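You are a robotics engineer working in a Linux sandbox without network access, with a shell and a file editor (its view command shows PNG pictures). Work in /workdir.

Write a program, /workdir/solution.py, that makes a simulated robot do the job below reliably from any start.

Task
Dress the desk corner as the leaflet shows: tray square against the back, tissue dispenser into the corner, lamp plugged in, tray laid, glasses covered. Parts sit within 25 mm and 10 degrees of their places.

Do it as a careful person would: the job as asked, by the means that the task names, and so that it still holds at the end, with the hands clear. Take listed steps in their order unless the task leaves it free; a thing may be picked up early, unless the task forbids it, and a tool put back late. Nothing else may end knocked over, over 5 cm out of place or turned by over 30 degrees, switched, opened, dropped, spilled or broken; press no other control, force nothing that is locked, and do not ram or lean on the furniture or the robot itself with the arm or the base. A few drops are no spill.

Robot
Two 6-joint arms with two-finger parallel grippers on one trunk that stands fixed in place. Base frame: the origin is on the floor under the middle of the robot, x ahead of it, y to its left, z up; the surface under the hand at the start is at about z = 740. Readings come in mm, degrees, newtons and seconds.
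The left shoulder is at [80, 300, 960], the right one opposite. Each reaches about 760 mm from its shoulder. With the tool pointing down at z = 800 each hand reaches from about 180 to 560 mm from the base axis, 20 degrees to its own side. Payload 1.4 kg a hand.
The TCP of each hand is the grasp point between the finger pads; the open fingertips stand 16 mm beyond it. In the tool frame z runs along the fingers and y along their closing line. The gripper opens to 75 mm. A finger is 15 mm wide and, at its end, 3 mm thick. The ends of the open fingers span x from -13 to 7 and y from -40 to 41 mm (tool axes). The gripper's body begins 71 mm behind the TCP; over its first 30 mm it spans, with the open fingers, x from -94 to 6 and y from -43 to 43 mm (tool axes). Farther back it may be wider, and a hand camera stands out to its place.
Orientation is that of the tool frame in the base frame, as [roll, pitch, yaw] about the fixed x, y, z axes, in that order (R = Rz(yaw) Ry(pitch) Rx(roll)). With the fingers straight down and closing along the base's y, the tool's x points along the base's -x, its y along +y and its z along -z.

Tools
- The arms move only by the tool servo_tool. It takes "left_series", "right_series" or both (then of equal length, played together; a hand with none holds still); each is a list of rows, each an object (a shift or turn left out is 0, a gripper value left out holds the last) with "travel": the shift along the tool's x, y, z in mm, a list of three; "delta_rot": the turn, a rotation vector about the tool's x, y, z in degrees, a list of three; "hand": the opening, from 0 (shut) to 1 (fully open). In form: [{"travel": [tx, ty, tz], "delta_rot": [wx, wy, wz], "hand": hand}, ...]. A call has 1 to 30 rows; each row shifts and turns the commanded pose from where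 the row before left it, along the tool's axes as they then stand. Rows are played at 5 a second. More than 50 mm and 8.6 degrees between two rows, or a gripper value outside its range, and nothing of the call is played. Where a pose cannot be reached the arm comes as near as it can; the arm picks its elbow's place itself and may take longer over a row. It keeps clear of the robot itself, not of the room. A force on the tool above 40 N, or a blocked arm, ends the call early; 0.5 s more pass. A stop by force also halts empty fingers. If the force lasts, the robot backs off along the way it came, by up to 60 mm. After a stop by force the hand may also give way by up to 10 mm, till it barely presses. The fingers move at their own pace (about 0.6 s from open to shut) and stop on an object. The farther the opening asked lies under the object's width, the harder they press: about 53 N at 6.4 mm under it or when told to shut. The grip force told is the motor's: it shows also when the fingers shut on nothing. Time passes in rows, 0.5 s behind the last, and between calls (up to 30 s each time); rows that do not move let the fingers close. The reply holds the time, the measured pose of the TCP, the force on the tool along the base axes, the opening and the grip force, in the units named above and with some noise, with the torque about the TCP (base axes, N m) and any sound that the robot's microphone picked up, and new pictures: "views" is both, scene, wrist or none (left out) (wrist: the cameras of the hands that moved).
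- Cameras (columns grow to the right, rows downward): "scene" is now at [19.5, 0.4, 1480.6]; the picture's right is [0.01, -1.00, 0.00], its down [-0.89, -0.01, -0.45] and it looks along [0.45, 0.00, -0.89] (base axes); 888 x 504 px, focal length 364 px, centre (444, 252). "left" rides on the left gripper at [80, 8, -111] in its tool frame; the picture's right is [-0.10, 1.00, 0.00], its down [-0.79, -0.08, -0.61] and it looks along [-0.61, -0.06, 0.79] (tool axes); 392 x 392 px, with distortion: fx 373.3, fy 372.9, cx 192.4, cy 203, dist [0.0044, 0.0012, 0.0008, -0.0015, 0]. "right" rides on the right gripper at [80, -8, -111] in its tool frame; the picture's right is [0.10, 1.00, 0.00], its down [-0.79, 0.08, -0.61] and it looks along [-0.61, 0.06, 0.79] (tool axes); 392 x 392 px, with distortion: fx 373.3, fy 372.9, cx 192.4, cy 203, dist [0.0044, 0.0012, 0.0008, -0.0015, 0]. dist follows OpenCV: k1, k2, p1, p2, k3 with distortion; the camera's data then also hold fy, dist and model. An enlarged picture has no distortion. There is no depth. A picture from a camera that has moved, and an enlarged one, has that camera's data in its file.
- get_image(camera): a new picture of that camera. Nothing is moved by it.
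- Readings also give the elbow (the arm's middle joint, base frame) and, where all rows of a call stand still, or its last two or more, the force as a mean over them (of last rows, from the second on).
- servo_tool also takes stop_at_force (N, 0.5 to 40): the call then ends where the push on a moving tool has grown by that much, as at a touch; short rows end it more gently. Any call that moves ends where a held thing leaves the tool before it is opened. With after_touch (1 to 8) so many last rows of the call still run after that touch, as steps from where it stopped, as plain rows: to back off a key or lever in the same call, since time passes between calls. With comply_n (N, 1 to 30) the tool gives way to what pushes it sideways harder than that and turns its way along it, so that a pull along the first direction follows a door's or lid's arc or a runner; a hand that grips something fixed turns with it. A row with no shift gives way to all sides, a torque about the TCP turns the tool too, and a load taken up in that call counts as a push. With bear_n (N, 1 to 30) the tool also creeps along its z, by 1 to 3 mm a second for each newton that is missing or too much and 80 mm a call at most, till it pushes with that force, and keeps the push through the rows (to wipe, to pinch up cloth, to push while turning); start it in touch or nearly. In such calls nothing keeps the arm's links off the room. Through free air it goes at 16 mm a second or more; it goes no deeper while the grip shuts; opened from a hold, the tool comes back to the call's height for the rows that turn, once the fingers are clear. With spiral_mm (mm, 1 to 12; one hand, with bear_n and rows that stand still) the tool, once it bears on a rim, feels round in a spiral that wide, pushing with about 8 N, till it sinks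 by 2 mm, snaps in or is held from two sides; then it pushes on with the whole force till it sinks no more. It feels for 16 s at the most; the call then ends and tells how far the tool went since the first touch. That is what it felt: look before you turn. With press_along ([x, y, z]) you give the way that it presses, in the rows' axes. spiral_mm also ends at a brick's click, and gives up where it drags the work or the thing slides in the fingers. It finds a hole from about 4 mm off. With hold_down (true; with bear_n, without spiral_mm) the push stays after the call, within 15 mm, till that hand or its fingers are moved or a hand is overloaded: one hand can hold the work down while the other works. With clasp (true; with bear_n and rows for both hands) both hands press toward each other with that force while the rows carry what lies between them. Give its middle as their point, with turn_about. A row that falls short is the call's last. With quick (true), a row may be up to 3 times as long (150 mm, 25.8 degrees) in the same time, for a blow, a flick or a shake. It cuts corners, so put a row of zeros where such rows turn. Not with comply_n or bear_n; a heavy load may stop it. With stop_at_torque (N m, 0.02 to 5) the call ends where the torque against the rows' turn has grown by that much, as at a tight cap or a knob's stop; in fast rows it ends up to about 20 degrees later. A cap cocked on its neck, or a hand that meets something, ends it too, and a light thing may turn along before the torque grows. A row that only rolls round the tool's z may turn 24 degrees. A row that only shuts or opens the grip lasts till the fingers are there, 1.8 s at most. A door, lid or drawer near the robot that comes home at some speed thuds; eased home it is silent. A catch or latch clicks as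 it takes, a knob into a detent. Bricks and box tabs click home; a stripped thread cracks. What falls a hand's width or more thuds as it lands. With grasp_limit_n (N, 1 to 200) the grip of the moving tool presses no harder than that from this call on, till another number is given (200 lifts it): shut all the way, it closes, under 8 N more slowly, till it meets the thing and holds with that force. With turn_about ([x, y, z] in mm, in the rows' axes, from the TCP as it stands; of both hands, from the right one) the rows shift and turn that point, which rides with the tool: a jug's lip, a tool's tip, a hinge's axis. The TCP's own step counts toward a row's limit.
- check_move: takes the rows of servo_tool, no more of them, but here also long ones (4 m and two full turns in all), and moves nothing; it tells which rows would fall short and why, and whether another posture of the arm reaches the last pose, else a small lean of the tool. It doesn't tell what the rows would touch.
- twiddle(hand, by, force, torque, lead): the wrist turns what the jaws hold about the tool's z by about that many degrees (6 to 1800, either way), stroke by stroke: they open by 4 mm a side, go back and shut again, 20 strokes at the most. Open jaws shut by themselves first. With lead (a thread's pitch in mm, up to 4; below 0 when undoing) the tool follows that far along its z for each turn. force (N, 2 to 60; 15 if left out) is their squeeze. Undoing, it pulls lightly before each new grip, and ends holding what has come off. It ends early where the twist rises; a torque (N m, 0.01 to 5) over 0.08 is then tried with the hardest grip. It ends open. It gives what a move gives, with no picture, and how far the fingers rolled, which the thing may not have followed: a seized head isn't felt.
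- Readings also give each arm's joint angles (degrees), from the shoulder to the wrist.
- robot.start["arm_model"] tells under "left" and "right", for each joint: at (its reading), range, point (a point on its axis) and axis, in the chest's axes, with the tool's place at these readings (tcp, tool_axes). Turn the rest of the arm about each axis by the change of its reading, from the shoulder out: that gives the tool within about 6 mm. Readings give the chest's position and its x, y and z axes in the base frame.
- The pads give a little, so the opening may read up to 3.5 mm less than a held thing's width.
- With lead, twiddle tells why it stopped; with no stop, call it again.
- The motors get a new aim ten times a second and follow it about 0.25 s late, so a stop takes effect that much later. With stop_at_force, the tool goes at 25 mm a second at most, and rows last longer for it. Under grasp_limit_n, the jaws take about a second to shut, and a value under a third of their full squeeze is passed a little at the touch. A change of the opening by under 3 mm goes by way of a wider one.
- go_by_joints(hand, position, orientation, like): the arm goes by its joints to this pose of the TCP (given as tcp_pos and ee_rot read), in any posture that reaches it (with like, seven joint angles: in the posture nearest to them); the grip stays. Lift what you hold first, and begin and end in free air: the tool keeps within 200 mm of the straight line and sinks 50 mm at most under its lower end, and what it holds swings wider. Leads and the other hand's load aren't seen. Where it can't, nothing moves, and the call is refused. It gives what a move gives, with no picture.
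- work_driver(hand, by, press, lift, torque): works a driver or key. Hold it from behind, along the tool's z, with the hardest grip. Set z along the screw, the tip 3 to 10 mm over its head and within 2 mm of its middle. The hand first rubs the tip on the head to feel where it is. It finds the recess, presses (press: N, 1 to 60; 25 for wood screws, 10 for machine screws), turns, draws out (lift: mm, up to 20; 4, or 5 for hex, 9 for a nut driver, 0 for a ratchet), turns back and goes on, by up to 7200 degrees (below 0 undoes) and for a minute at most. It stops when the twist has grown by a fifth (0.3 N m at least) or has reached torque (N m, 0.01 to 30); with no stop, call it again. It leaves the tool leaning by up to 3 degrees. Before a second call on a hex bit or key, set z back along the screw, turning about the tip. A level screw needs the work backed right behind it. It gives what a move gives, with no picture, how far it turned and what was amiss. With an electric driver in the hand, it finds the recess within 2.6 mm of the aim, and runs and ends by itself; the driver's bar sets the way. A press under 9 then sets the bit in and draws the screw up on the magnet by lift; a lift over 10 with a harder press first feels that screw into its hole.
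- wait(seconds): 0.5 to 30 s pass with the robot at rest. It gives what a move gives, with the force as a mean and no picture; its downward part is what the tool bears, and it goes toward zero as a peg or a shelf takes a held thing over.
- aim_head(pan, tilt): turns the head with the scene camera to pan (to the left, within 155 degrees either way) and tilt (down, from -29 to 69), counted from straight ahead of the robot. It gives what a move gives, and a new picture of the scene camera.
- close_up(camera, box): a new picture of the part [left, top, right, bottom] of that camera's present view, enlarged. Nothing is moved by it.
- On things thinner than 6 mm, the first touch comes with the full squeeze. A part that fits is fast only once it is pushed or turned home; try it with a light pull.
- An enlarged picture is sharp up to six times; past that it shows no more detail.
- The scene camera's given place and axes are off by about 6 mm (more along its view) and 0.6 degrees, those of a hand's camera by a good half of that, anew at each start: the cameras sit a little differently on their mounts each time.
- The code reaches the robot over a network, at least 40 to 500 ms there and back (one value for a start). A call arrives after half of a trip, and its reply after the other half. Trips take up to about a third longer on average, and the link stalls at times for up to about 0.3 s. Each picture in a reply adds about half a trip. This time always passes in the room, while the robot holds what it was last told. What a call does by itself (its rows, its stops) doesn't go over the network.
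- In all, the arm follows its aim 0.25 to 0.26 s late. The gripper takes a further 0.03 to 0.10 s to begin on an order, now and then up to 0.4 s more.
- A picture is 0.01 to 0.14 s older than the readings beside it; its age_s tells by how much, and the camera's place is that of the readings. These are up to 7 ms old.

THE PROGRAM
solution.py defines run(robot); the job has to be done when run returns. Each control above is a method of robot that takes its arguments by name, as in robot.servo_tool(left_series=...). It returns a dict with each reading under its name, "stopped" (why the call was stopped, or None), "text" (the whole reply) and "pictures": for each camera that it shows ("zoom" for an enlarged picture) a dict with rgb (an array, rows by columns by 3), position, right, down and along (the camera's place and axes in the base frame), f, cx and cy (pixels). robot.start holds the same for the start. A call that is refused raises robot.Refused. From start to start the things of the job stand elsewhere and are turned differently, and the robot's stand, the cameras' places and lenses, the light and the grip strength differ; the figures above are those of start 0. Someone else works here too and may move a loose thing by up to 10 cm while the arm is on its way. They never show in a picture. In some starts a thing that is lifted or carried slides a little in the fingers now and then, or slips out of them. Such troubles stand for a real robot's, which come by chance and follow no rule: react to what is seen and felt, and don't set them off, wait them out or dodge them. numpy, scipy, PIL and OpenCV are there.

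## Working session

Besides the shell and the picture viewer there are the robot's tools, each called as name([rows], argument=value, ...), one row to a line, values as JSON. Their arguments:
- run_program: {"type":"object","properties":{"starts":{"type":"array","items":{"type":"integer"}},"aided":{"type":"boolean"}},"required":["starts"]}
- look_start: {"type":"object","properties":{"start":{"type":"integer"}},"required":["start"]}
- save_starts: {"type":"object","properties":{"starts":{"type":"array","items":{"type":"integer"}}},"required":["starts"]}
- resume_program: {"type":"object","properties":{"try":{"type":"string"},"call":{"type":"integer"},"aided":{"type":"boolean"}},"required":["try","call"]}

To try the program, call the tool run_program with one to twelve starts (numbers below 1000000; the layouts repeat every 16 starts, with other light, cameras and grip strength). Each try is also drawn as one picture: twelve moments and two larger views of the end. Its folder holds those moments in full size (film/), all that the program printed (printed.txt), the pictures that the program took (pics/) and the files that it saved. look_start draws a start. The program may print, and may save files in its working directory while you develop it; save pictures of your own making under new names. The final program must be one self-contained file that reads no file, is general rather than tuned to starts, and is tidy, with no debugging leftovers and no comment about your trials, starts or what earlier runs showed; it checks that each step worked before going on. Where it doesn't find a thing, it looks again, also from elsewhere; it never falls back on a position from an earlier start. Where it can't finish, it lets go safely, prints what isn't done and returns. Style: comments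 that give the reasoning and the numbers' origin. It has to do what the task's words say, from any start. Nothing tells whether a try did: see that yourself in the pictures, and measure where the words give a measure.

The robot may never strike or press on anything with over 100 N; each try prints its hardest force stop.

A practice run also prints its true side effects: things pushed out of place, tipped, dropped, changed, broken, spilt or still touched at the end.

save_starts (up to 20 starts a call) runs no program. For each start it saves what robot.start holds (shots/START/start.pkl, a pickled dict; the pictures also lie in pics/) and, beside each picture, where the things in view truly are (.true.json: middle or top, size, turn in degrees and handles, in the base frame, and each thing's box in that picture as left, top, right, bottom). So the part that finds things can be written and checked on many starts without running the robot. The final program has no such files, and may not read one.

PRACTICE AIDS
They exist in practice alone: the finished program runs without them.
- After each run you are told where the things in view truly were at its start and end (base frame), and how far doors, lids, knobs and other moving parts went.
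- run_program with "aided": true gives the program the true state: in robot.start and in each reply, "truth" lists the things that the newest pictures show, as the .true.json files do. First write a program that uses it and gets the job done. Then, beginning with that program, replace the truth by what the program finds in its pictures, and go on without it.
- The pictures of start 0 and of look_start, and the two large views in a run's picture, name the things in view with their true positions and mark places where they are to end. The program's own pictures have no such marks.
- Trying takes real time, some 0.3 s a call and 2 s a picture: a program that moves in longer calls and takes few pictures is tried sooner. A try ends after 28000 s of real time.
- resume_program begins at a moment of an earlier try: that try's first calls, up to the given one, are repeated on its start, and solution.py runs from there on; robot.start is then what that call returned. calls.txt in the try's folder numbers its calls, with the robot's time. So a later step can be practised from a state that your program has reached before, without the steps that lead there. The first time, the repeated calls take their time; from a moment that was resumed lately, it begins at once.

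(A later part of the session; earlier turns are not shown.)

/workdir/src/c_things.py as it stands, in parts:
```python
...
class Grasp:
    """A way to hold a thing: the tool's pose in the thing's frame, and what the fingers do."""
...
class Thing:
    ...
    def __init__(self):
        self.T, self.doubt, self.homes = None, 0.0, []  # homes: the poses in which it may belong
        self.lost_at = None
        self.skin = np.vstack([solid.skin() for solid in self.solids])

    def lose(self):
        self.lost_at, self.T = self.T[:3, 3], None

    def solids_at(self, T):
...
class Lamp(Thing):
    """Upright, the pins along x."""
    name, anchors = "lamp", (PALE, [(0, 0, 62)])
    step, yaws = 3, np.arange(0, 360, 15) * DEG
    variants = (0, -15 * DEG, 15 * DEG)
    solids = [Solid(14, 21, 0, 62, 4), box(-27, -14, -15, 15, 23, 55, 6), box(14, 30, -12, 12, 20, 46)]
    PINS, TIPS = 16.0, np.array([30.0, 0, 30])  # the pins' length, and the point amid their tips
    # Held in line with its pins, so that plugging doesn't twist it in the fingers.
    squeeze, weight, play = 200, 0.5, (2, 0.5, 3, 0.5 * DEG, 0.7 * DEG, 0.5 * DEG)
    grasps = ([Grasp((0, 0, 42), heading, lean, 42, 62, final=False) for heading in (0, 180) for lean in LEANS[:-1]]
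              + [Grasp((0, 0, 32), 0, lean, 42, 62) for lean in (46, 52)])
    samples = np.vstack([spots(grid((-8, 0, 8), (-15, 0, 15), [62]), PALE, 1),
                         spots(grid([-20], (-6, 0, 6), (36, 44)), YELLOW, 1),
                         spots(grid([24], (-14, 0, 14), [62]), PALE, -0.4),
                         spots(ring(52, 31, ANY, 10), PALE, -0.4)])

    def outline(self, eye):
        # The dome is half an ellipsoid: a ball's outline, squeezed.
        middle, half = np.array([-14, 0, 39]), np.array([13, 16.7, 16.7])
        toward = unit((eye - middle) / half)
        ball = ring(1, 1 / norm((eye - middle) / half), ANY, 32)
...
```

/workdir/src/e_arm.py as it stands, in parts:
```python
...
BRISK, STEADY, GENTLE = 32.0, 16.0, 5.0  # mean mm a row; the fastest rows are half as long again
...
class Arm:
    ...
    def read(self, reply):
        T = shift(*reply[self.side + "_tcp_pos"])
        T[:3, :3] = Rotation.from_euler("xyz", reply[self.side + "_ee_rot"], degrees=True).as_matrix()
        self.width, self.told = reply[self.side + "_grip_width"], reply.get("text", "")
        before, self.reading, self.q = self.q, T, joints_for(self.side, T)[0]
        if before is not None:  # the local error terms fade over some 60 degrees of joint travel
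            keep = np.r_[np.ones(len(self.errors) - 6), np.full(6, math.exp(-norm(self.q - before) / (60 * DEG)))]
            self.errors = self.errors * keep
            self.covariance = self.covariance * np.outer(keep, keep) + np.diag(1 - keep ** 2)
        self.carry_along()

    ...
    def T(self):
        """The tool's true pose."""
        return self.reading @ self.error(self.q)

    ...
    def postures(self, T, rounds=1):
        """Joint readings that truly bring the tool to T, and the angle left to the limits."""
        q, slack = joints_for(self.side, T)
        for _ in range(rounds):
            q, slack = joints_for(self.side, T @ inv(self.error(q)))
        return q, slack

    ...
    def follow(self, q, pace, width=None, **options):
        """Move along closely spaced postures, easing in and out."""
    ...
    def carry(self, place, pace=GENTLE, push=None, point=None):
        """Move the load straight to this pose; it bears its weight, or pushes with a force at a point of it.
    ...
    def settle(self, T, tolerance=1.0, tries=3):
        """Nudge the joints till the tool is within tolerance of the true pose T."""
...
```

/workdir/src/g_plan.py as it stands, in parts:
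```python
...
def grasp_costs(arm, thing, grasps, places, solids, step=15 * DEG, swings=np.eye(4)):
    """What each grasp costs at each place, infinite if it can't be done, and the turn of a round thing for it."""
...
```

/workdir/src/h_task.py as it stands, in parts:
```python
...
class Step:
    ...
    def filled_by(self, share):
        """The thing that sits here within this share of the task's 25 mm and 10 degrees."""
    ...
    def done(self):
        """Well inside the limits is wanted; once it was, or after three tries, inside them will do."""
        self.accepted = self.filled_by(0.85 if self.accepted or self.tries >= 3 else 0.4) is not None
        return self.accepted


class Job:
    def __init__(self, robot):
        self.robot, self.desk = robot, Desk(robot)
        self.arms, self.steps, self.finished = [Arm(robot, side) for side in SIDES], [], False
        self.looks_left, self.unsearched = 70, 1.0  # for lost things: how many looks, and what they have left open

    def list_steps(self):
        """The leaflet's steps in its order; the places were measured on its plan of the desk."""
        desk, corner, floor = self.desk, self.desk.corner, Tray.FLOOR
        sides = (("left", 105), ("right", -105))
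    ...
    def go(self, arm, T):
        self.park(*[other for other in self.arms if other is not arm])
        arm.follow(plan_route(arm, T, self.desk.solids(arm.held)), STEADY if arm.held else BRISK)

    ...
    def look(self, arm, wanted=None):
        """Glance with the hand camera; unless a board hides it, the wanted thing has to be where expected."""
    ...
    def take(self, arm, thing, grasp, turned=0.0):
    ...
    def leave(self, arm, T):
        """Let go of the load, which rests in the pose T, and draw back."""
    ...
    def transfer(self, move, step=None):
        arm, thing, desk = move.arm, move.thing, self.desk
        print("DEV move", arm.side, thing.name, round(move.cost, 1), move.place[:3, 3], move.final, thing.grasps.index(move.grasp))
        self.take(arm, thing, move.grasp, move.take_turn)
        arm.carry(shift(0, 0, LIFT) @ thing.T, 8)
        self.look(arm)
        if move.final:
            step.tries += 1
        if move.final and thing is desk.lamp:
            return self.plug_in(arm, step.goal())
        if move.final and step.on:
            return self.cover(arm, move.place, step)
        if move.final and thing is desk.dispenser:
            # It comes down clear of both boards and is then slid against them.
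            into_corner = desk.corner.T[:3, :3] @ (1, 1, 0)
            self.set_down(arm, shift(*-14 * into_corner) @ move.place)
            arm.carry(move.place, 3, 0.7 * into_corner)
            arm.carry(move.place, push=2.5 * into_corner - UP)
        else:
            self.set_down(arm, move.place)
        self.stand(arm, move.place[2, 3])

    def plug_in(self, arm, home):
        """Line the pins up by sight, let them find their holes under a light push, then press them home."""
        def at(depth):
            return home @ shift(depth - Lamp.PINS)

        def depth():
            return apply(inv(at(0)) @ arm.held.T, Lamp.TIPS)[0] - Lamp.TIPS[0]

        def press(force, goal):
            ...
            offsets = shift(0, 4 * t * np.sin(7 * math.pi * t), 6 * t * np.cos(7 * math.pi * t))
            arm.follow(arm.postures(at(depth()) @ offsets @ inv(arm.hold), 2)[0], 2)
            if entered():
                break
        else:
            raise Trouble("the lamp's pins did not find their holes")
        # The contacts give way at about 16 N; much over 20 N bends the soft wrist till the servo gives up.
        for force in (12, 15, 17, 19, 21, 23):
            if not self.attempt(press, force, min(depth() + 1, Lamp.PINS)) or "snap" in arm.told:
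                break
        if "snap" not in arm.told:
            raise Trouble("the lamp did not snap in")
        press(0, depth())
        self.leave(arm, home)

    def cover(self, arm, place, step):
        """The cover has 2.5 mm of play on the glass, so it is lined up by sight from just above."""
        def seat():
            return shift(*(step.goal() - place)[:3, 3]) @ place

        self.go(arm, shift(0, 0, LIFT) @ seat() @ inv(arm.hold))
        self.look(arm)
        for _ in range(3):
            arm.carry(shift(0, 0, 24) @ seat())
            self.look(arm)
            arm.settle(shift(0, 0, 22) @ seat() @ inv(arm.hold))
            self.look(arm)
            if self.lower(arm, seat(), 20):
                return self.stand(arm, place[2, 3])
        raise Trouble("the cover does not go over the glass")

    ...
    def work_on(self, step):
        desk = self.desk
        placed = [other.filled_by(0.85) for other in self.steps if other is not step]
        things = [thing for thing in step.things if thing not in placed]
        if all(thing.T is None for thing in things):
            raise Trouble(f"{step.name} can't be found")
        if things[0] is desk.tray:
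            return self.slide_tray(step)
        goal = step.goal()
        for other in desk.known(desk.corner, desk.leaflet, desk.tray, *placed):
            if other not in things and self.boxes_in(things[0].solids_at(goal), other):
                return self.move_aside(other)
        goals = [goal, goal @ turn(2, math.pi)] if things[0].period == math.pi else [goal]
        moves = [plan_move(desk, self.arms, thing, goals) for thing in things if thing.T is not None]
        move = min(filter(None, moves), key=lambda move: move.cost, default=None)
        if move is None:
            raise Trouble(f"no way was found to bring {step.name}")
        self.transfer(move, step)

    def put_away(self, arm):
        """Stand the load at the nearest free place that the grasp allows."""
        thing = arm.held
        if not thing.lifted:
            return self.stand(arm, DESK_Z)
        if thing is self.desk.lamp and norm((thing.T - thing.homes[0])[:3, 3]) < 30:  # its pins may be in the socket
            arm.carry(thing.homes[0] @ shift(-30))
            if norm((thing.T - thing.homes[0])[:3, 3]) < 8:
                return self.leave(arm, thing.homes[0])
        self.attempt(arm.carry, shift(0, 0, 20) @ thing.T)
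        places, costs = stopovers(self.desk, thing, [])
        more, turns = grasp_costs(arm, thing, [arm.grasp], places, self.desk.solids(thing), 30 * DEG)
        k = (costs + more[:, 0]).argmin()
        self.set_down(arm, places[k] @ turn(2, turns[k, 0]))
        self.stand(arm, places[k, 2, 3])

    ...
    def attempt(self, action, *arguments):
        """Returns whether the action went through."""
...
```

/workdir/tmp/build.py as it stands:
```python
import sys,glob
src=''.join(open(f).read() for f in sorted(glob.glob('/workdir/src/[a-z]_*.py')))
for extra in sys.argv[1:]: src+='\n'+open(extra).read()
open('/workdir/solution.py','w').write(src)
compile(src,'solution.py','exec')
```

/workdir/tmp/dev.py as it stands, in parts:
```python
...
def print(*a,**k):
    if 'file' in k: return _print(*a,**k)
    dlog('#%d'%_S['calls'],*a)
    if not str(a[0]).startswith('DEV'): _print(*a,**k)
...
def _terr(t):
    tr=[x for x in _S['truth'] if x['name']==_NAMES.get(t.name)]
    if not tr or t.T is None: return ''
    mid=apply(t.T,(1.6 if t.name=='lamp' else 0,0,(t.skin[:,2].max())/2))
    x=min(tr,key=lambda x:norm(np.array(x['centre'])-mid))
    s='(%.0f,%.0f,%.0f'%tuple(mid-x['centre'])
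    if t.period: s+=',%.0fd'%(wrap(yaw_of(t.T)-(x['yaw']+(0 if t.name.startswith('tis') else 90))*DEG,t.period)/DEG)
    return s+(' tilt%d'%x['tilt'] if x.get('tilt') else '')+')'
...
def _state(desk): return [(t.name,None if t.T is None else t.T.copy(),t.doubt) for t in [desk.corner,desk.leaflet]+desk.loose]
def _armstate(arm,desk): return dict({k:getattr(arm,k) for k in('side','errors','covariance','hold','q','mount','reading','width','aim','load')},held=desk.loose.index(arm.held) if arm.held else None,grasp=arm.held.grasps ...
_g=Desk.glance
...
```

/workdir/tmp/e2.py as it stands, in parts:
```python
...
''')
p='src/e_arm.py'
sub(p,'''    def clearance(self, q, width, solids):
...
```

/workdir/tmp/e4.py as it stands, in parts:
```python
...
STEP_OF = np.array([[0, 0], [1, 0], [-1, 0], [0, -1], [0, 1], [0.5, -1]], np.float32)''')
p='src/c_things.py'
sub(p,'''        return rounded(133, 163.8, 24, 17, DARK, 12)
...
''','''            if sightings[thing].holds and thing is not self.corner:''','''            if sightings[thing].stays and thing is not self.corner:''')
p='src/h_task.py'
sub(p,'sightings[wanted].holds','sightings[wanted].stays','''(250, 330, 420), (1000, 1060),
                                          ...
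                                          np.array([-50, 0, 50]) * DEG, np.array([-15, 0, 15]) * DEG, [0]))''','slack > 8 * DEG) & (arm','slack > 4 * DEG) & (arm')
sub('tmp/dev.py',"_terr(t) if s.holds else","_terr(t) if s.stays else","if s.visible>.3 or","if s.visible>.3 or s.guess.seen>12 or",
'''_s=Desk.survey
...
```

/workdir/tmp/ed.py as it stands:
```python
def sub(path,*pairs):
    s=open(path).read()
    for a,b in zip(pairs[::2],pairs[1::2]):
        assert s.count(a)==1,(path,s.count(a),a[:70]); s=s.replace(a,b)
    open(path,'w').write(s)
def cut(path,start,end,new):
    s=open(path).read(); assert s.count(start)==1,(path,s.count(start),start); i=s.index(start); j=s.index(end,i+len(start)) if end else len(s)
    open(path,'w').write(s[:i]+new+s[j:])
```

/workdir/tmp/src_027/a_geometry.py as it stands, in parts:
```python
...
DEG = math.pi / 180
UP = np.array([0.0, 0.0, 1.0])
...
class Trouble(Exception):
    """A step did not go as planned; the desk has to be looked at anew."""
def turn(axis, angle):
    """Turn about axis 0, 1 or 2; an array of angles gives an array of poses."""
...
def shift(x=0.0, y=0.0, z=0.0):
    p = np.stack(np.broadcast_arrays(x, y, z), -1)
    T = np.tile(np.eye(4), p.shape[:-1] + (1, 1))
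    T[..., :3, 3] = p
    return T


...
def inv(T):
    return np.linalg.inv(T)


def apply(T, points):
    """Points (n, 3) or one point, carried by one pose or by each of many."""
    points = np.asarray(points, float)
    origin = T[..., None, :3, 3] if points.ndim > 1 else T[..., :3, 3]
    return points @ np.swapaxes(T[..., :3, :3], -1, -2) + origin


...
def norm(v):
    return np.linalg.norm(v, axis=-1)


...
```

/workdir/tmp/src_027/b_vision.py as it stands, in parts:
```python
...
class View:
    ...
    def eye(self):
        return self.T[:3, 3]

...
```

```bash
cd /workdir && cat > tmp/p.py <<'EOF'
from ed import *
H='src/h_task.py'
cut(H,'    def plug_in(self, arm, home):','    def cover(self','''    def insert_pins(self, arm, home):
        """Line the lamp's pins up by sight and feed them in till the socket holds it."""
        plug = Plug(arm, home)
        self.go(arm, plug.hand_at(-45))
        self.look(arm)
        for _ in range(3):
            for gap in (14, 5):
                arm.carry(plug.at(-gap))
                self.look(arm)
            arm.settle(plug.hand_at(-3), 0.5)
            self.look(arm)
            plug.press(0, 0)
            if plug.enters() or plug.feels_for_holes():
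                break
        else:
            raise Trouble("the lamp's pins did not find their holes")
        for force in (12, 15):  # more would bend this leaning hand's soft wrist away
            if force == 12 or plug.depth < 8:
                self.attempt(plug.press, force, plug.depth + 1)
        plug.press(0, plug.depth)
        self.leave(arm, plug.at(Lamp.PINS if arm.held.snapped else plug.depth))

    def press_home(self, step):
        """Take the lamp anew with a nearly level hand, and rock it in until it is heard to snap."""
        lamp, solids = self.desk.lamp, self.desk.solids(self.desk.lamp)
        arm = min(self.arms, key=lambda arm: grasp_costs(arm, lamp, [lamp.LEVEL], lamp.T[None], solids)[0].min())
        self.take(arm, lamp, lamp.LEVEL)
        self.look(arm)
        plug = Plug(arm, step.goal())
        for force in (8, 12, 14, 16, 18, 20, 22):  # the contacts give way at 14 to 18 N
            if not lamp.snapped:
                plug.press(force, plug.depth + 1)
            if not lamp.snapped and force >= 12:
                plug.rock()
        plug.press(0, plug.depth)
        self.leave(arm, plug.at(Lamp.PINS if lamp.snapped else plug.depth))

''')
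sub(H,'return self.plug_in(arm, step.goal())','return self.insert_pins(arm, step.goal())',
'''class Job:
''','''class Plug:
    """The held lamp at the socket; a depth counts from where the pins' tips meet the socket's face."""

    def __init__(self, arm, home):
        self.arm, self.home = arm, home

    def at(self, depth):
        return self.home @ shift(min(depth, Lamp.PINS) - Lamp.PINS)

    def hand_at(self, depth, offsets=np.eye(4)):
        return self.at(depth) @ offsets @ inv(self.arm.hold)

    @property
    def depth(self):
        return apply(inv(self.at(0)) @ self.arm.held.T, Lamp.TIPS)[0] - Lamp.TIPS[0]

    def press(self, force, depth):
        self.arm.carry(self.at(depth), 1.5, force * self.home[:3, 0] + Lamp.weight * UP, Lamp.TIPS)
        print("DEV tips", apply(inv(self.at(0)) @ self.arm.held.T, Lamp.TIPS) - Lamp.TIPS, force, _terr(self.arm.held))

    def enters(self):
        """Under a light push the pins go in by 7 mm or so, where they meet the contacts."""
        for force in (2.5, 5, 8):
            self.press(force, max(self.depth, 0))
        return self.depth > 4.5

    def feels_for_holes(self):
        """Slide the tips over the face in a spiral, wider upward where the sight is less sure."""
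        self.press(3, self.depth)
        t = np.linspace(0, 1, 60)
        offsets = shift(0, 4 * t * np.sin(7 * math.pi * t), 6 * t * np.cos(7 * math.pi * t))
        self.arm.follow(self.arm.postures(self.hand_at(self.depth, offsets), 2)[0], 2)
        return self.enters()

    def rock(self):
        """Keep up the push and circle by 1.5 degrees about the tips, which frees pins that jam askew."""
        t = np.linspace(0, 1, 40)
        swell = 1.5 * DEG * np.sin(math.pi * t)
        turns = turn(1, swell * np.cos(4 * math.pi * t)) @ turn(2, swell * np.sin(4 * math.pi * t))
        poses = self.hand_at(self.depth + 1, shift(*Lamp.TIPS) @ turns @ shift(*-Lamp.TIPS))
        self.arm.follow(self.arm.postures(poses, 2)[0], GENTLE)


class Job:
''',
'''        self.accepted = self.filled_by(0.85 if self.accepted or self.tries >= 3 else 0.4) is not None
''','''        thing = self.filled_by(0.85 if self.accepted or self.tries >= 3 else 0.4)
        self.accepted = thing is not None and (thing.snapped or not isinstance(thing, Lamp))
''',
'''        goal = step.goal()
        for other''','''        if things[0] is desk.lamp and step.filled_by(1):
            return self.press_home(step)
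        goal = step.goal()
        for other''',
'''        if thing is self.desk.lamp and norm((thing.T - thing.homes[0])[:3, 3]) < 30:  # its pins may be in the socket
            arm.carry(thing.homes[0] @ shift(-30))
            if norm((thing.T - thing.homes[0])[:3, 3]) < 8:
                return self.leave(arm, thing.homes[0])
''','''        if thing is self.desk.lamp and norm((thing.T - thing.homes[0])[:3, 3]) < 30:  # its pins may be in the socket
            plug = Plug(arm, thing.homes[0])
            if plug.depth < 8:
                arm.carry(plug.at(-14))
            if plug.depth >= 8:  # the socket holds it
                return self.leave(arm, plug.at(plug.depth))
''')
sub('src/c_things.py','''        self.lost_at = None
''','''        self.lost_at, self.snapped = None, False  # snapped: it was heard to snap into its place
''','''        self.lost_at, self.T = self.T[:3, 3], None
''','''        self.lost_at, self.T = self.T[:3, 3], None
''','''              + [Grasp((0, 0, 32), 0, lean, 42, 62) for lean in (46, 52)])
''','''              + [Grasp((0, 0, 32), 0, lean, 42, 62) for lean in (46, 52)])
    LEVEL = Grasp((0, 0, 33), 0, 72, 42, 62)  # for the last push; on the desk there is no room for it
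''')
sub('src/e_arm.py','''        before, self.reading, self.q =''','''        if self.held and "heard: snap" in self.told:
            self.held.snapped = True
        before, self.reading, self.q =''')
sub('tmp/dev.py','grasp=arm.held.grasps.index(arm.grasp) if arm.held else None','grasp=arm.held.grasps.index(arm.grasp) if arm.held and arm.grasp in arm.held.grasps else None')
EOF
PYTHONPATH=tmp python3 tmp/p.py && python3 tmp/build.py tmp/dev.py && grep -rh "heard" runs/0[23]*/dev.txt | sed 's/^#[0-9]* //' | cut -c1-150 | sort | uniq -c
```

```text
     30 REPLY servo_tool heard: snap
      1 REPLY servo_tool heard: snap|stops so far: 1|stopped in row 6 (left hand): the arm was blocked; the commanded pose is now the measured one
      1 REPLY servo_tool heard: snap|stops so far: 2|stopped in row 6 (left hand): the arm was blocked; the commanded pose is now the measured one
      1 REPLY servo_tool heard: thud
```

```bash
cd /workdir && cat > tmp/p.py <<'EOF'
from ed import *
sub('src/e_arm.py','"heard: snap" in','"snap" in')
EOF
PYTHONPATH=tmp python3 tmp/p.py && python3 tmp/build.py tmp/dev.py
```

```text
(no output)
```

run_program(starts=[22,23,24,25,26,27], aided=true)

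```text
start 22: the program ran to its end; ended at 1197 s after 564 calls; force stops 0; side effects: none; picture: runs/036_start22/film.png
truly, at the start (base frame, mm): guest tray middle [491.0, -58.0, 749.0], turned -104.0 degrees; tissue dispenser middle [500.0, 226.0, 769.0], turned -11.0 degrees; mini water bottle middle [532.0, -463.0, 808.0], turned 178.0 degrees; small tumbler middle [525.0, -297.0, 781.0], turned -76.0 degrees; glass cover middle [395.0, -378.0, 748.0], turned -109.0 degrees; mini water bottle middle [623.0, -414.0, 808.0], turned 161.0 degrees; small tumbler middle [514.0, -386.0, 781.0], turned -178.0 degrees; glass cover middle [512.0, -546.0, 748.0], turned 72.0 degrees; television handset middle [521.0, 469.0, 749.0], turned 127.0 degrees; plug-in lamp middle [383.0, 421.0, 771.0], turned -100.0 degrees
truly, at the end (base frame, mm): guest tray middle [526.0, -61.0, 749.0], turned -90.0 degrees; tissue dispenser middle [546.0, 276.0, 769.0], turned 0.0 degrees; mini water bottle middle [598.0, 46.0, 812.0], turned -109.0 degrees; small tumbler middle [484.0, 47.0, 785.0], turned -31.0 degrees; glass cover middle [485.0, 47.0, 820.0], turned 152.0 degrees; mini water bottle middle [598.0, -165.0, 812.0], turned -176.0 degrees; small tumbler middle [479.0, -165.0, 785.0], turned -155.0 degrees; glass cover middle [477.0, -165.0, 820.0], turned 121.0 degrees; television handset middle [506.0, -61.0, 753.0], turned -90.0 degrees; plug-in lamp middle [638.0, -60.0, 825.0], turned -91.0 degrees
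the lamp's pins did not find their holes
the tumbler is not where it was
The desk corner is dressed.
calls 564 cpu 80

start 23: the program ran to its end; ended at 882 s after 446 calls; force stops 0; side effects: none; picture: runs/036_start23/film.png
truly, at the start (base frame, mm): guest tray middle [461.0, -4.0, 749.0], turned -86.0 degrees; tissue dispenser middle [410.0, 266.0, 769.0], turned -6.0 degrees; mini water bottle middle [422.0, -263.0, 808.0], turned -46.0 degrees; small tumbler middle [572.0, -278.0, 781.0], turned -147.0 degrees; glass cover middle [320.0, -305.0, 748.0], turned -116.0 degrees; mini water bottle middle [450.0, -479.0, 808.0], turned -89.0 degrees; small tumbler middle [464.0, -402.0, 781.0], turned -76.0 degrees; glass cover middle [315.0, -436.0, 748.0], turned 176.0 degrees; television handset middle [456.0, 549.0, 749.0], turned -76.0 degrees; plug-in lamp middle [337.0, 451.0, 771.0], turned -90.0 degrees
truly, at the end (base frame, mm): guest tray middle [476.0, -10.0, 749.0], turned -90.0 degrees; tissue dispenser middle [496.0, 326.0, 769.0], turned 0.0 degrees; mini water bottle middle [549.0, 94.0, 812.0], turned 45.0 degrees; small tumbler middle [429.0, -116.0, 785.0], turned -165.0 degrees; glass cover middle [427.0, -116.0, 820.0], turned -100.0 degrees; mini water bottle middle [548.0, -115.0, 812.0], turned -26.0 degrees; small tumbler middle [430.0, 95.0, 785.0], turned -10.0 degrees; glass cover middle [429.0, 94.0, 820.0], turned -109.0 degrees; television handset middle [461.0, -9.0, 753.0], turned -90.0 degrees; plug-in lamp middle [587.0, -11.0, 825.0], turned -89.0 degrees
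the tray was not caught
something lies under the bottle
The desk corner is dressed.
calls 446 cpu 63

start 24: the program ran to its end; ended at 941 s after 435 calls; force stops 0; side effects: none; picture: runs/036_start24/film.png
truly, at the start (base frame, mm): guest tray middle [403.0, 30.0, 749.0], turned 83.0 degrees; tissue dispenser middle [363.0, 349.0, 769.0], turned -3.0 degrees; mini water bottle middle [540.0, -239.0, 808.0], turned -99.0 degrees; small tumbler middle [370.0, -202.0, 781.0], turned -115.0 degrees; glass cover middle [381.0, -328.0, 748.0], turned -81.0 degrees; mini water bottle middle [490.0, -321.0, 808.0], turned -152.0 degrees; small tumbler middle [549.0, -430.0, 781.0], turned -10.0 degrees; glass cover middle [399.0, -421.0, 748.0], turned -4.0 degrees; television handset middle [410.0, 529.0, 749.0], turned 65.0 degrees; plug-in lamp middle [241.0, 492.0, 771.0], turned -90.0 degrees
truly, at the end (base frame, mm): guest tray middle [426.0, 36.0, 749.0], turned 90.0 degrees; tissue dispenser middle [446.0, 374.0, 769.0], turned 0.0 degrees; mini water bottle middle [499.0, -65.0, 812.0], turned -89.0 degrees; small tumbler middle [382.0, 144.0, 785.0], turned -70.0 degrees; glass cover middle [382.0, 143.0, 820.0], turned -174.0 degrees; mini water bottle middle [498.0, 143.0, 812.0], turned -103.0 degrees; small tumbler middle [381.0, -65.0, 785.0], turned 15.0 degrees; glass cover middle [381.0, -65.0, 820.0], turned 106.0 degrees; television handset middle [411.0, 41.0, 753.0], turned -90.0 degrees; plug-in lamp middle [538.0, 40.0, 825.0], turned -90.0 degrees
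the cover is not where it was
The desk corner is dressed.
calls 435 cpu 60

start 25: the program ran to its end; ended at 1026 s after 499 calls; force stops 0; side effects: none; picture: runs/036_start25/film.png
truly, at the start (base frame, mm): guest tray middle [328.0, 58.0, 749.0], turned 8.0 degrees; tissue dispenser middle [312.0, 349.0, 769.0], turned 38.0 degrees; mini water bottle middle [283.0, -262.0, 808.0], turned -1.0 degrees; small tumbler middle [365.0, -261.0, 781.0], turned 97.0 degrees; glass cover middle [300.0, -172.0, 748.0], turned -126.0 degrees; mini water bottle middle [408.0, -149.0, 808.0], turned 120.0 degrees; small tumbler middle [256.0, -397.0, 781.0], turned -66.0 degrees; glass cover middle [210.0, -306.0, 748.0], turned -177.0 degrees; television handset middle [431.0, 547.0, 749.0], turned 102.0 degrees; plug-in lamp middle [242.0, 578.0, 771.0], turned -108.0 degrees
truly, at the end (base frame, mm): guest tray middle [377.0, 87.0, 749.0], turned 90.0 degrees; tissue dispenser middle [396.0, 425.0, 769.0], turned 0.0 degrees; mini water bottle middle [449.0, -15.0, 812.0], turned -32.0 degrees; small tumbler middle [332.0, 199.0, 785.0], turned 148.0 degrees; glass cover middle [332.0, 198.0, 820.0], turned -18.0 degrees; mini water bottle middle [449.0, 194.0, 812.0], turned 156.0 degrees; small tumbler middle [332.0, -13.0, 785.0], turned 22.0 degrees; glass cover middle [333.0, -14.0, 820.0], turned -59.0 degrees; television handset middle [360.0, 90.0, 753.0], turned -90.0 degrees; plug-in lamp middle [488.0, 90.0, 825.0], turned -91.0 degrees
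the left arm stopped: out of reach
The desk corner is dressed.
calls 499 cpu 73

start 26: the program ran to its end; ended at 908 s after 432 calls; force stops 0; side effects: none; picture: runs/036_start26/film.png
truly, at the start (base frame, mm): guest tray middle [412.0, 54.0, 749.0], turned -93.0 degrees; tissue dispenser middle [367.0, 330.0, 769.0], turned 172.0 degrees; mini water bottle middle [485.0, -287.0, 808.0], turned -25.0 degrees; small tumbler middle [519.0, -420.0, 781.0], turned -9.0 degrees; glass cover middle [257.0, -202.0, 748.0], turned 139.0 degrees; mini water bottle middle [381.0, -426.0, 808.0], turned -75.0 degrees; small tumbler middle [294.0, -431.0, 781.0], turned 17.0 degrees; glass cover middle [358.0, -249.0, 748.0], turned -179.0 degrees; television handset middle [550.0, 539.0, 749.0], turned 88.0 degrees; plug-in lamp middle [338.0, 495.0, 771.0], turned -52.0 degrees
truly, at the end (base frame, mm): guest tray middle [426.0, 41.0, 749.0], turned -90.0 degrees; tissue dispenser middle [446.0, 375.0, 769.0], turned 180.0 degrees; mini water bottle middle [498.0, -65.0, 812.0], turned -24.0 degrees; small tumbler middle [381.0, 144.0, 785.0], turned 61.0 degrees; glass cover middle [380.0, -65.0, 820.0], turned 93.0 degrees; mini water bottle middle [496.0, 146.0, 812.0], turned -11.0 degrees; small tumbler middle [381.0, -64.0, 785.0], turned 105.0 degrees; glass cover middle [382.0, 145.0, 820.0], turned -6.0 degrees; television handset middle [411.0, 40.0, 753.0], turned -90.0 degrees; plug-in lamp middle [537.0, 40.0, 825.0], turned -90.0 degrees
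The desk corner is dressed.
calls 432 cpu 65

start 27: the program ran to its end; ended at 905 s after 448 calls; force stops 0; side effects: none; picture: runs/036_start27/film.png
truly, at the start (base frame, mm): guest tray middle [327.0, -9.0, 749.0], turned -97.0 degrees; tissue dispenser middle [384.0, 288.0, 769.0], turned 151.0 degrees; mini water bottle middle [451.0, -437.0, 808.0], turned 155.0 degrees; small tumbler middle [349.0, -280.0, 781.0], turned 135.0 degrees; glass cover middle [222.0, -265.0, 748.0], turned 8.0 degrees; mini water bottle middle [581.0, -150.0, 808.0], turned 110.0 degrees; small tumbler middle [355.0, -446.0, 781.0], turned -109.0 degrees; glass cover middle [259.0, -374.0, 748.0], turned 153.0 degrees; television handset middle [463.0, 493.0, 749.0], turned 76.0 degrees; plug-in lamp middle [219.0, 463.0, 771.0], turned -116.0 degrees
truly, at the end (base frame, mm): guest tray middle [376.0, -18.0, 749.0], turned -90.0 degrees; tissue dispenser middle [396.0, 326.0, 769.0], turned -180.0 degrees; mini water bottle middle [447.0, 95.0, 812.0], turned -160.0 degrees; small tumbler middle [331.0, 96.0, 785.0], turned -170.0 degrees; glass cover middle [329.0, -116.0, 820.0], turned 106.0 degrees; mini water bottle middle [449.0, -114.0, 812.0], turned 140.0 degrees; small tumbler middle [330.0, -116.0, 785.0], turned -26.0 degrees; glass cover middle [332.0, 96.0, 820.0], turned -45.0 degrees; television handset middle [360.0, -10.0, 753.0], turned -90.0 degrees; plug-in lamp middle [488.0, -10.0, 825.0], turned -90.0 degrees
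The desk corner is dressed.
calls 448 cpu 63
```

View /workdir/runs/036_start22/film.png

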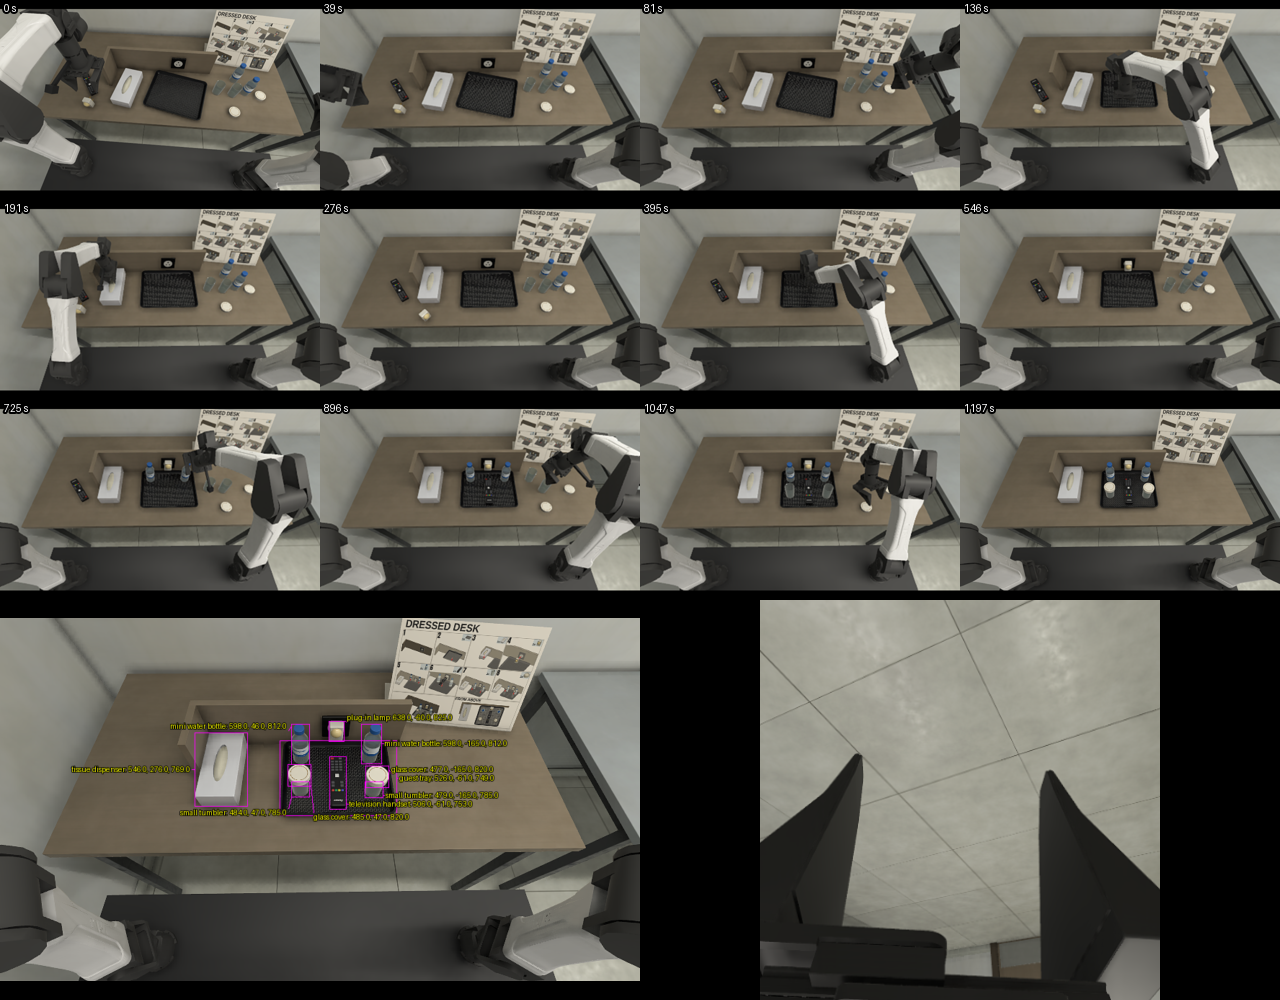

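```bash
cd /workdir && grep -n -B62 -A8 "did not find" runs/036_start22/dev.txt | grep -v "stops so far" | cut -d- -f2- | cut -c1-190
```

```text
#60 g012 r [400. -60. 764.] d [0. 0. 0.] [-0. -0. -0.]  *tra:1.0/1.0/0.1X(1,1,0,-0d)
#60 DEV tray [-0.5 -0.4] [ 0.  -0.  -0.6 -0. ] (1,1,0,-0d)
#61 DEV tray [ 0.  -0.4] (1,1,0,-0d)
#65 g013 r [400. -77. 866.] d [ 0.  -0.1 -0.1] [ 0.  -0.1  0. ] n22 sh1.00 u0.1 tra:1.0/1.0/0.2(1,1,0,-0d)
#72 s014 tra(1,0,-0,-0d) tis(0,-0,-0,0d) bot(1,-1,1) bot(1,-0,0) lam(1,-0,-0,0d tilt90) cov(0,1,1) cov(0,0,1) rem(0,1,0,0d) tum(1,-0,0) tum(1,-0,0)
#72 DEV move left tissue dispenser 3.5 [546.6 276.  739.9] True 9
#76 g015 l [454. 233. 894.] d [-1.6 -0.1 -0.8] [-0.2  0.  -0.2] n120 sh0.84 u1.6 des:1.0/0.8/0.2 tra:0.8/0.6/0.2X(1,0,-0,-0d) tis:0.9/1.0/0.6(-0,-0,-0,0d)
#78 g016 l [475. 230. 848.] d [-0.  -0.3  0.2] [-0. -0. -0.] n92 sh0.79 u0.5 tra:0.8/0.4/0.2X(1,0,-0,-0d) tis:0.9/1.0/0.5(-0,-0,-0,0d)
#83 DEV took tissue dispenser 28.9 [ 1.3 -0.6  0.7]
#85 g017 l [499. 226. 839.] d [-0.2 -0.4  0.1] [0.2 0.1 0.2] n21 sh0.65 u1.0 *tis:1.0/1.0/0.4(0,0,-1,0d tilt1) tra:0.4/0.8/0.1(1,0,-0,-0d)
#87 g018 l [533. 261. 837.] d [0.  0.5 0.1] [0.  0.  0.1]  *tis:0.6/1.0/0.4(-0,-0,-1,0d tilt1)
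#91 DEV put tissue dispenser [ 0.8 -0.1  0.1 -0.2  0.1  0.1]
#97 g019 l [514. 276. 902.] d [-0.1 -0.3 -0.7] [-0.  -0.1 -0. ] n76 sh0.82 u0.7 des:0.0/0.6/0.0X tis:0.7/0.9/0.5(0,-1,-0,-0d)
#104 s020 tra(1,0,-0,-0d) tis(1,-0,-0,-0d) bot(1,-1,1) bot(1,-0,0) lam(1,-0,-0,0d tilt90) cov(0,1,1) cov(0,0,1) rem(0,1,0,0d) tum(1,-0,0) tum(1,-0,0)
#104 DEV move left lamp 13.5 [345.6 279.9 740. ] False 2
#108 g021 l [348. 424. 883.] d [-0.1 -1.7 -0.1] [ 0.3 -0.1  0.2] n130 sh0.98 u1.7 tis:0.7/1.0/0.1(1,-0,-0,-0d) lam:1.0/1.0/1.0(0,0,-0,-0d tilt90) rem:1.0/1.0/0.3(0,1,0,0d)
#110 g022 l [364. 423. 836.] d [0.5 0.7 0.1] [-0.   0.1 -0.1] n120 sh0.99 u1.4 lam:0.9/1.0/1.0(1,-0,-0,-0d tilt90) rem:1.0/1.0/0.3(0,1,0,0d)
#112 DEV took lamp 41.0 [ 0.3  0.2 -0. ]
#114 g023 l [384. 421. 825.] d [-0.1  0.1  0. ] [ 0.  0. -0.] n8 sh1.00 u0.1 *lam:0.6/1.0/1.0(-0,1,-1,-0d tilt90)
#116 g024 l [346. 280. 825.] d [0.3 0.6 0.6] [-0.1  0.1 -0. ] n41 sh0.85 u1.0 *lam:0.9/1.0/1.0(1,-0,-1,-0d tilt90) rem:1.0/0.8/0.2(0,1,0,0d)
#120 DEV put lamp [-0.4  0.4 -0.7  0.1 -0.1 -0. ]
#124 g025 l [324. 254. 882.] d [-0.4 -0.3 -0.5] [-0.1  0.   0. ] n172 sh0.92 u0.7 tis:0.7/1.0/0.3(1,-0,-0,-0d) lam:1.0/1.0/1.0(-0,-0,-0,0d tilt90) rem:0.9/0.8/0.6(0,1,0,0d)
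#131 s026 tra(1,0,-0,-0d) tis(1,-0,-0,-0d) bot(1,-1,1) bot(1,-0,0) lam(-0,-0,-0,-0d tilt90) cov(0,1,1) cov(0,0,1) rem(0,1,0,0d) tum(0,-0,0) tum(1,-0,0)
#131 DEV move right lamp 7.8 [637.2 -60.  793.4] True 13
#135 g027 r [305. 233. 821.] d [ 2.7 -1.3  1.1] [ 0.1  0.3 -0.2] n143 sh0.88 u1.5 tis:0.1/0.9/0.3(1,-0,-0,-0d) lam:0.6/0.9/1.0(-1,0,-0,-1d tilt90)
#137 g028 r [319. 253. 798.] d [ 1.   2.  -2.1] [-0.1 -0.1  0.2] n134 sh0.72 u3.1 tis:-0.3/0.5/0.2X(1,-0,-0,-0d) lam:-0.4/0.8/1.0(0,1,-0,0d tilt90)
#142 DEV took lamp 41.0 [ 1.4 -1.5  1.8]
#144 g029 r [341. 276. 816.] d [-0.4 -0.   0.1] [ 0.   0.  -0.2] n40 sh0.90 u0.9 *lam:0.1/0.7/1.0(1,1,1,1d tilt90) tis:0.3/0.9/0.3(1,-0,-0,-0d)
#147 g030 r [571. -59. 832.] d [-1.   2.1 -0.4] [-0.2 -0.1  0.2] n45 sh0.87 u2.0 *lam:0.1/0.9/1.0(-3,0,-1,0d tilt89) des:1.0/0.8/0.2 tra:0.0/1.0/0.1(1,0,-0,-0d)
#149 g031 r [607. -61. 833.] d [-0.2 -0.1  1.1] [-0. -0. -0.] n75 sh0.82 u1.3 *lam:-0.3/0.9/1.0(2,0,0,1d tilt98) des:1.0/0.8/0.4 tra:-0.2/1.0/0.1(1,0,-0,-0d)
#151 g032 r [610. -60. 830.] d [0.2 0.  0.5] [ 0. -0. -0.] n55 sh0.93 u0.8 *lam:-0.3/0.8/1.0(2,0,-1,0d tilt98) des:1.0/0.9/0.3 tra:-0.1/1.0/0.1(1,0,-0,-0d)
#155 g033 r [615. -62. 832.] d [ 0.2 -0.3  0.4] [ 0. -0. -0.] n78 sh0.95 u1.4 *lam:-0.3/0.9/1.0(2,1,-0,1d tilt99) des:1.0/0.9/0.4 tra:0.3/1.0/0.1(1,0,-0,-0d)
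#156 DEV tips [0.1 0.  1.2] 0 (2,1,-1,1d tilt99)
#157 DEV tips [0.7 0.1 0.7] 2.5 (2,0,-1,-0d tilt99)
#158 DEV tips [0.8 0.6 0.4] 5 (3,1,-1,0d tilt99)
#159 DEV tips [ 0.7  1.5 -0.1] 8 (2,1,-2,0d tilt99)
#160 DEV tips [0.5 0.5 0.9] 3 (2,0,-1,0d tilt99)
#162 DEV tips [1.  2.2 0. ] 2.5 (3,0,-1,0d tilt99)
#163 DEV tips [0.9 2.5 0.1] 5 (3,1,-1,0d tilt99)
#164 DEV tips [0.3 3.1 0.1] 8 (2,2,-1,0d tilt99)
#166 g034 r [604. -60. 834.] d [ 0.1 -1.1  0.6] [ 0.   0.1 -0. ] n75 sh0.95 u2.3 *lam:-0.2/0.9/1.0(2,1,-0,1d tilt99) des:1.0/0.9/0.4 tra:-0.0/1.0/0.1(1,0,-0,-0d)
#168 g035 r [610. -59. 832.] d [-0.1  0.8 -0.1] [0. 0. 0.] n75 sh0.96 u1.9 *lam:-0.3/0.9/1.0(3,-0,-1,-0d tilt99) des:1.0/0.9/0.3 tra:0.0/1.0/0.1(1,0,-0,-0d)
#172 g036 r [614. -60. 833.] d [ 0.  -0.7  0.4] [ 0. -0. -0.] n79 sh0.95 u1.1 *lam:-0.2/0.9/1.0(2,1,-1,0d tilt99) des:1.0/0.9/0.4 tra:-0.1/1.0/0.1(1,0,-0,-0d)
#173 DEV tips [-0.2  0.6 -0.7] 0 (3,-0,-1,-0d tilt99)
#174 DEV tips [1.2 0.7 1.4] 2.5 (3,-0,-1,-0d tilt100)
#175 DEV tips [1.1 1.3 0.7] 5 (3,0,-2,0d tilt100)
#176 DEV tips [1.  2.  0.8] 8 (3,1,-2,0d tilt100)
#177 DEV tips [1.1 1.3 1.2] 3 (3,0,-1,0d tilt100)
#179 DEV tips [1.4 2.2 0.3] 2.5 (3,-1,-1,0d tilt100)
#180 DEV tips [1.1 2.8 0.2] 5 (3,1,-2,0d tilt100)
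#181 DEV tips [1.1 3.1 0. ] 8 (3,1,-2,0d tilt100)
#183 g037 r [604. -60. 836.] d [-0.2 -0.7  0.5] [ 0.1 -0.   0. ] n79 sh0.95 u1.7 *lam:-0.3/0.9/1.0(2,1,-1,0d tilt100) des:1.0/0.9/0.4 tra:-0.1/1.0/0.1(1,0,-0,-0d)
#185 g038 r [611. -59. 832.] d [ 0.   0.9 -0.1] [-0. -0.  0.] n75 sh0.96 u2.3 *lam:-0.3/0.9/1.0(3,-1,-1,-0d tilt99) des:0.9/0.9/0.4 tra:0.1/1.0/0.1(1,0,-0,-0d)
#189 g039 r [614. -60. 834.] d [ 0.1 -0.5  0.3] [ 0. -0. -0.] n79 sh0.95 u1.5 *lam:-0.3/0.9/1.0(2,1,-1,-0d tilt100) des:1.0/0.9/0.4 tra:0.1/1.0/0.1(1,0,-0,-0d)
#190 DEV tips [-0.8 -0.1 -1.2] 0 (3,-1,-2,-0d tilt100)
#191 DEV tips [1.4 0.8 2.1] 2.5 (3,-1,-2,-0d tilt100)
#192 DEV tips [1.7 1.5 1.7] 5 (3,-1,-2,0d tilt100)
#193 DEV tips [1.3 2.1 1.4] 8 (3,0,-2,0d tilt100)
#194 DEV tips [1.5 1.2 1.7] 3 (3,-1,-2,0d tilt100)
#196 DEV tips [1.6 2.3 0.3] 2.5 (3,-1,-1,0d tilt100)
#197 DEV tips [1.6 2.6 0.5] 5 (3,-1,-1,0d tilt100)
#198 DEV tips [1.3 3.  0.3] 8 (3,-0,-1,0d tilt100)
78:#198 the lamp's pins did not find their holes
#202 g040 r [566. -81. 818.] d [ 0.2 -0.3  0.5] [ 0.1  0.  -0.1] n75 sh0.83 u0.8 *lam:-0.2/0.8/1.0(6,3,0,0d tilt99) des:0.8/0.7/0.3 tra:0.8/1.0/0.2(1,0,-0,-0d)
#208 DEV put lamp [ 1.5  0.1  2.9 -0.1 -0.4 -0. ]
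#212 g041 r [ 528. -102.  841.] d [-0.2  0.2  0.6] [-0.   0.3 -0.1] n231 sh0.84 u1.4 des:0.3/0.7/0.9 tra:1.0/1.0/0.1(1,0,-0,-0d) lam:0.7/1.0/1.0(1,0,-0,1d tilt90)
#219 s042 tra(1,0,-0,-0d) tis(1,-0,-0,-0d) bot(1,-1,1) bot(1,-0,0) lam(0,0,-0,1d tilt90) cov(0,1,1) cov(0,0,1) rem(0,1,0,0d) tum(0,-0,-0) tum(1,-0,0)
#219 DEV move right lamp 7.9 [637.2 -60.  793.4] True 12
#223 g043 r [ 502. -119.  846.] d [-0.4 -0.8  0.7] [0.3 0.2 0.1] n250 sh0.94 u1.6 des:0.9/0.9/0.9 tra:0.9/1.0/0.2(1,0,-0,-0d) tis:0.5/0.8/0.1(1,-0,-0,-0d) lam:0.9/1.0/1.0(1,1,-0,0d tilt90)
#225 g044 r [ 535. -100.  811.] d [-0.2 -0.6  0.1] [0.  0.1 0.1] n214 sh0.88 u1.1 des:0.4/0.9/0.8 tra:1.0/1.0/0.1(1,0,-0,-0d) tis:0.1/0.9/0.1(1,-0,-0,-0d) lam:-0.0/0.9/1.0(1,1,-0,-0d tilt90)
#229 DEV took lamp 41.0 [-0.7  0.1  0.4]
```

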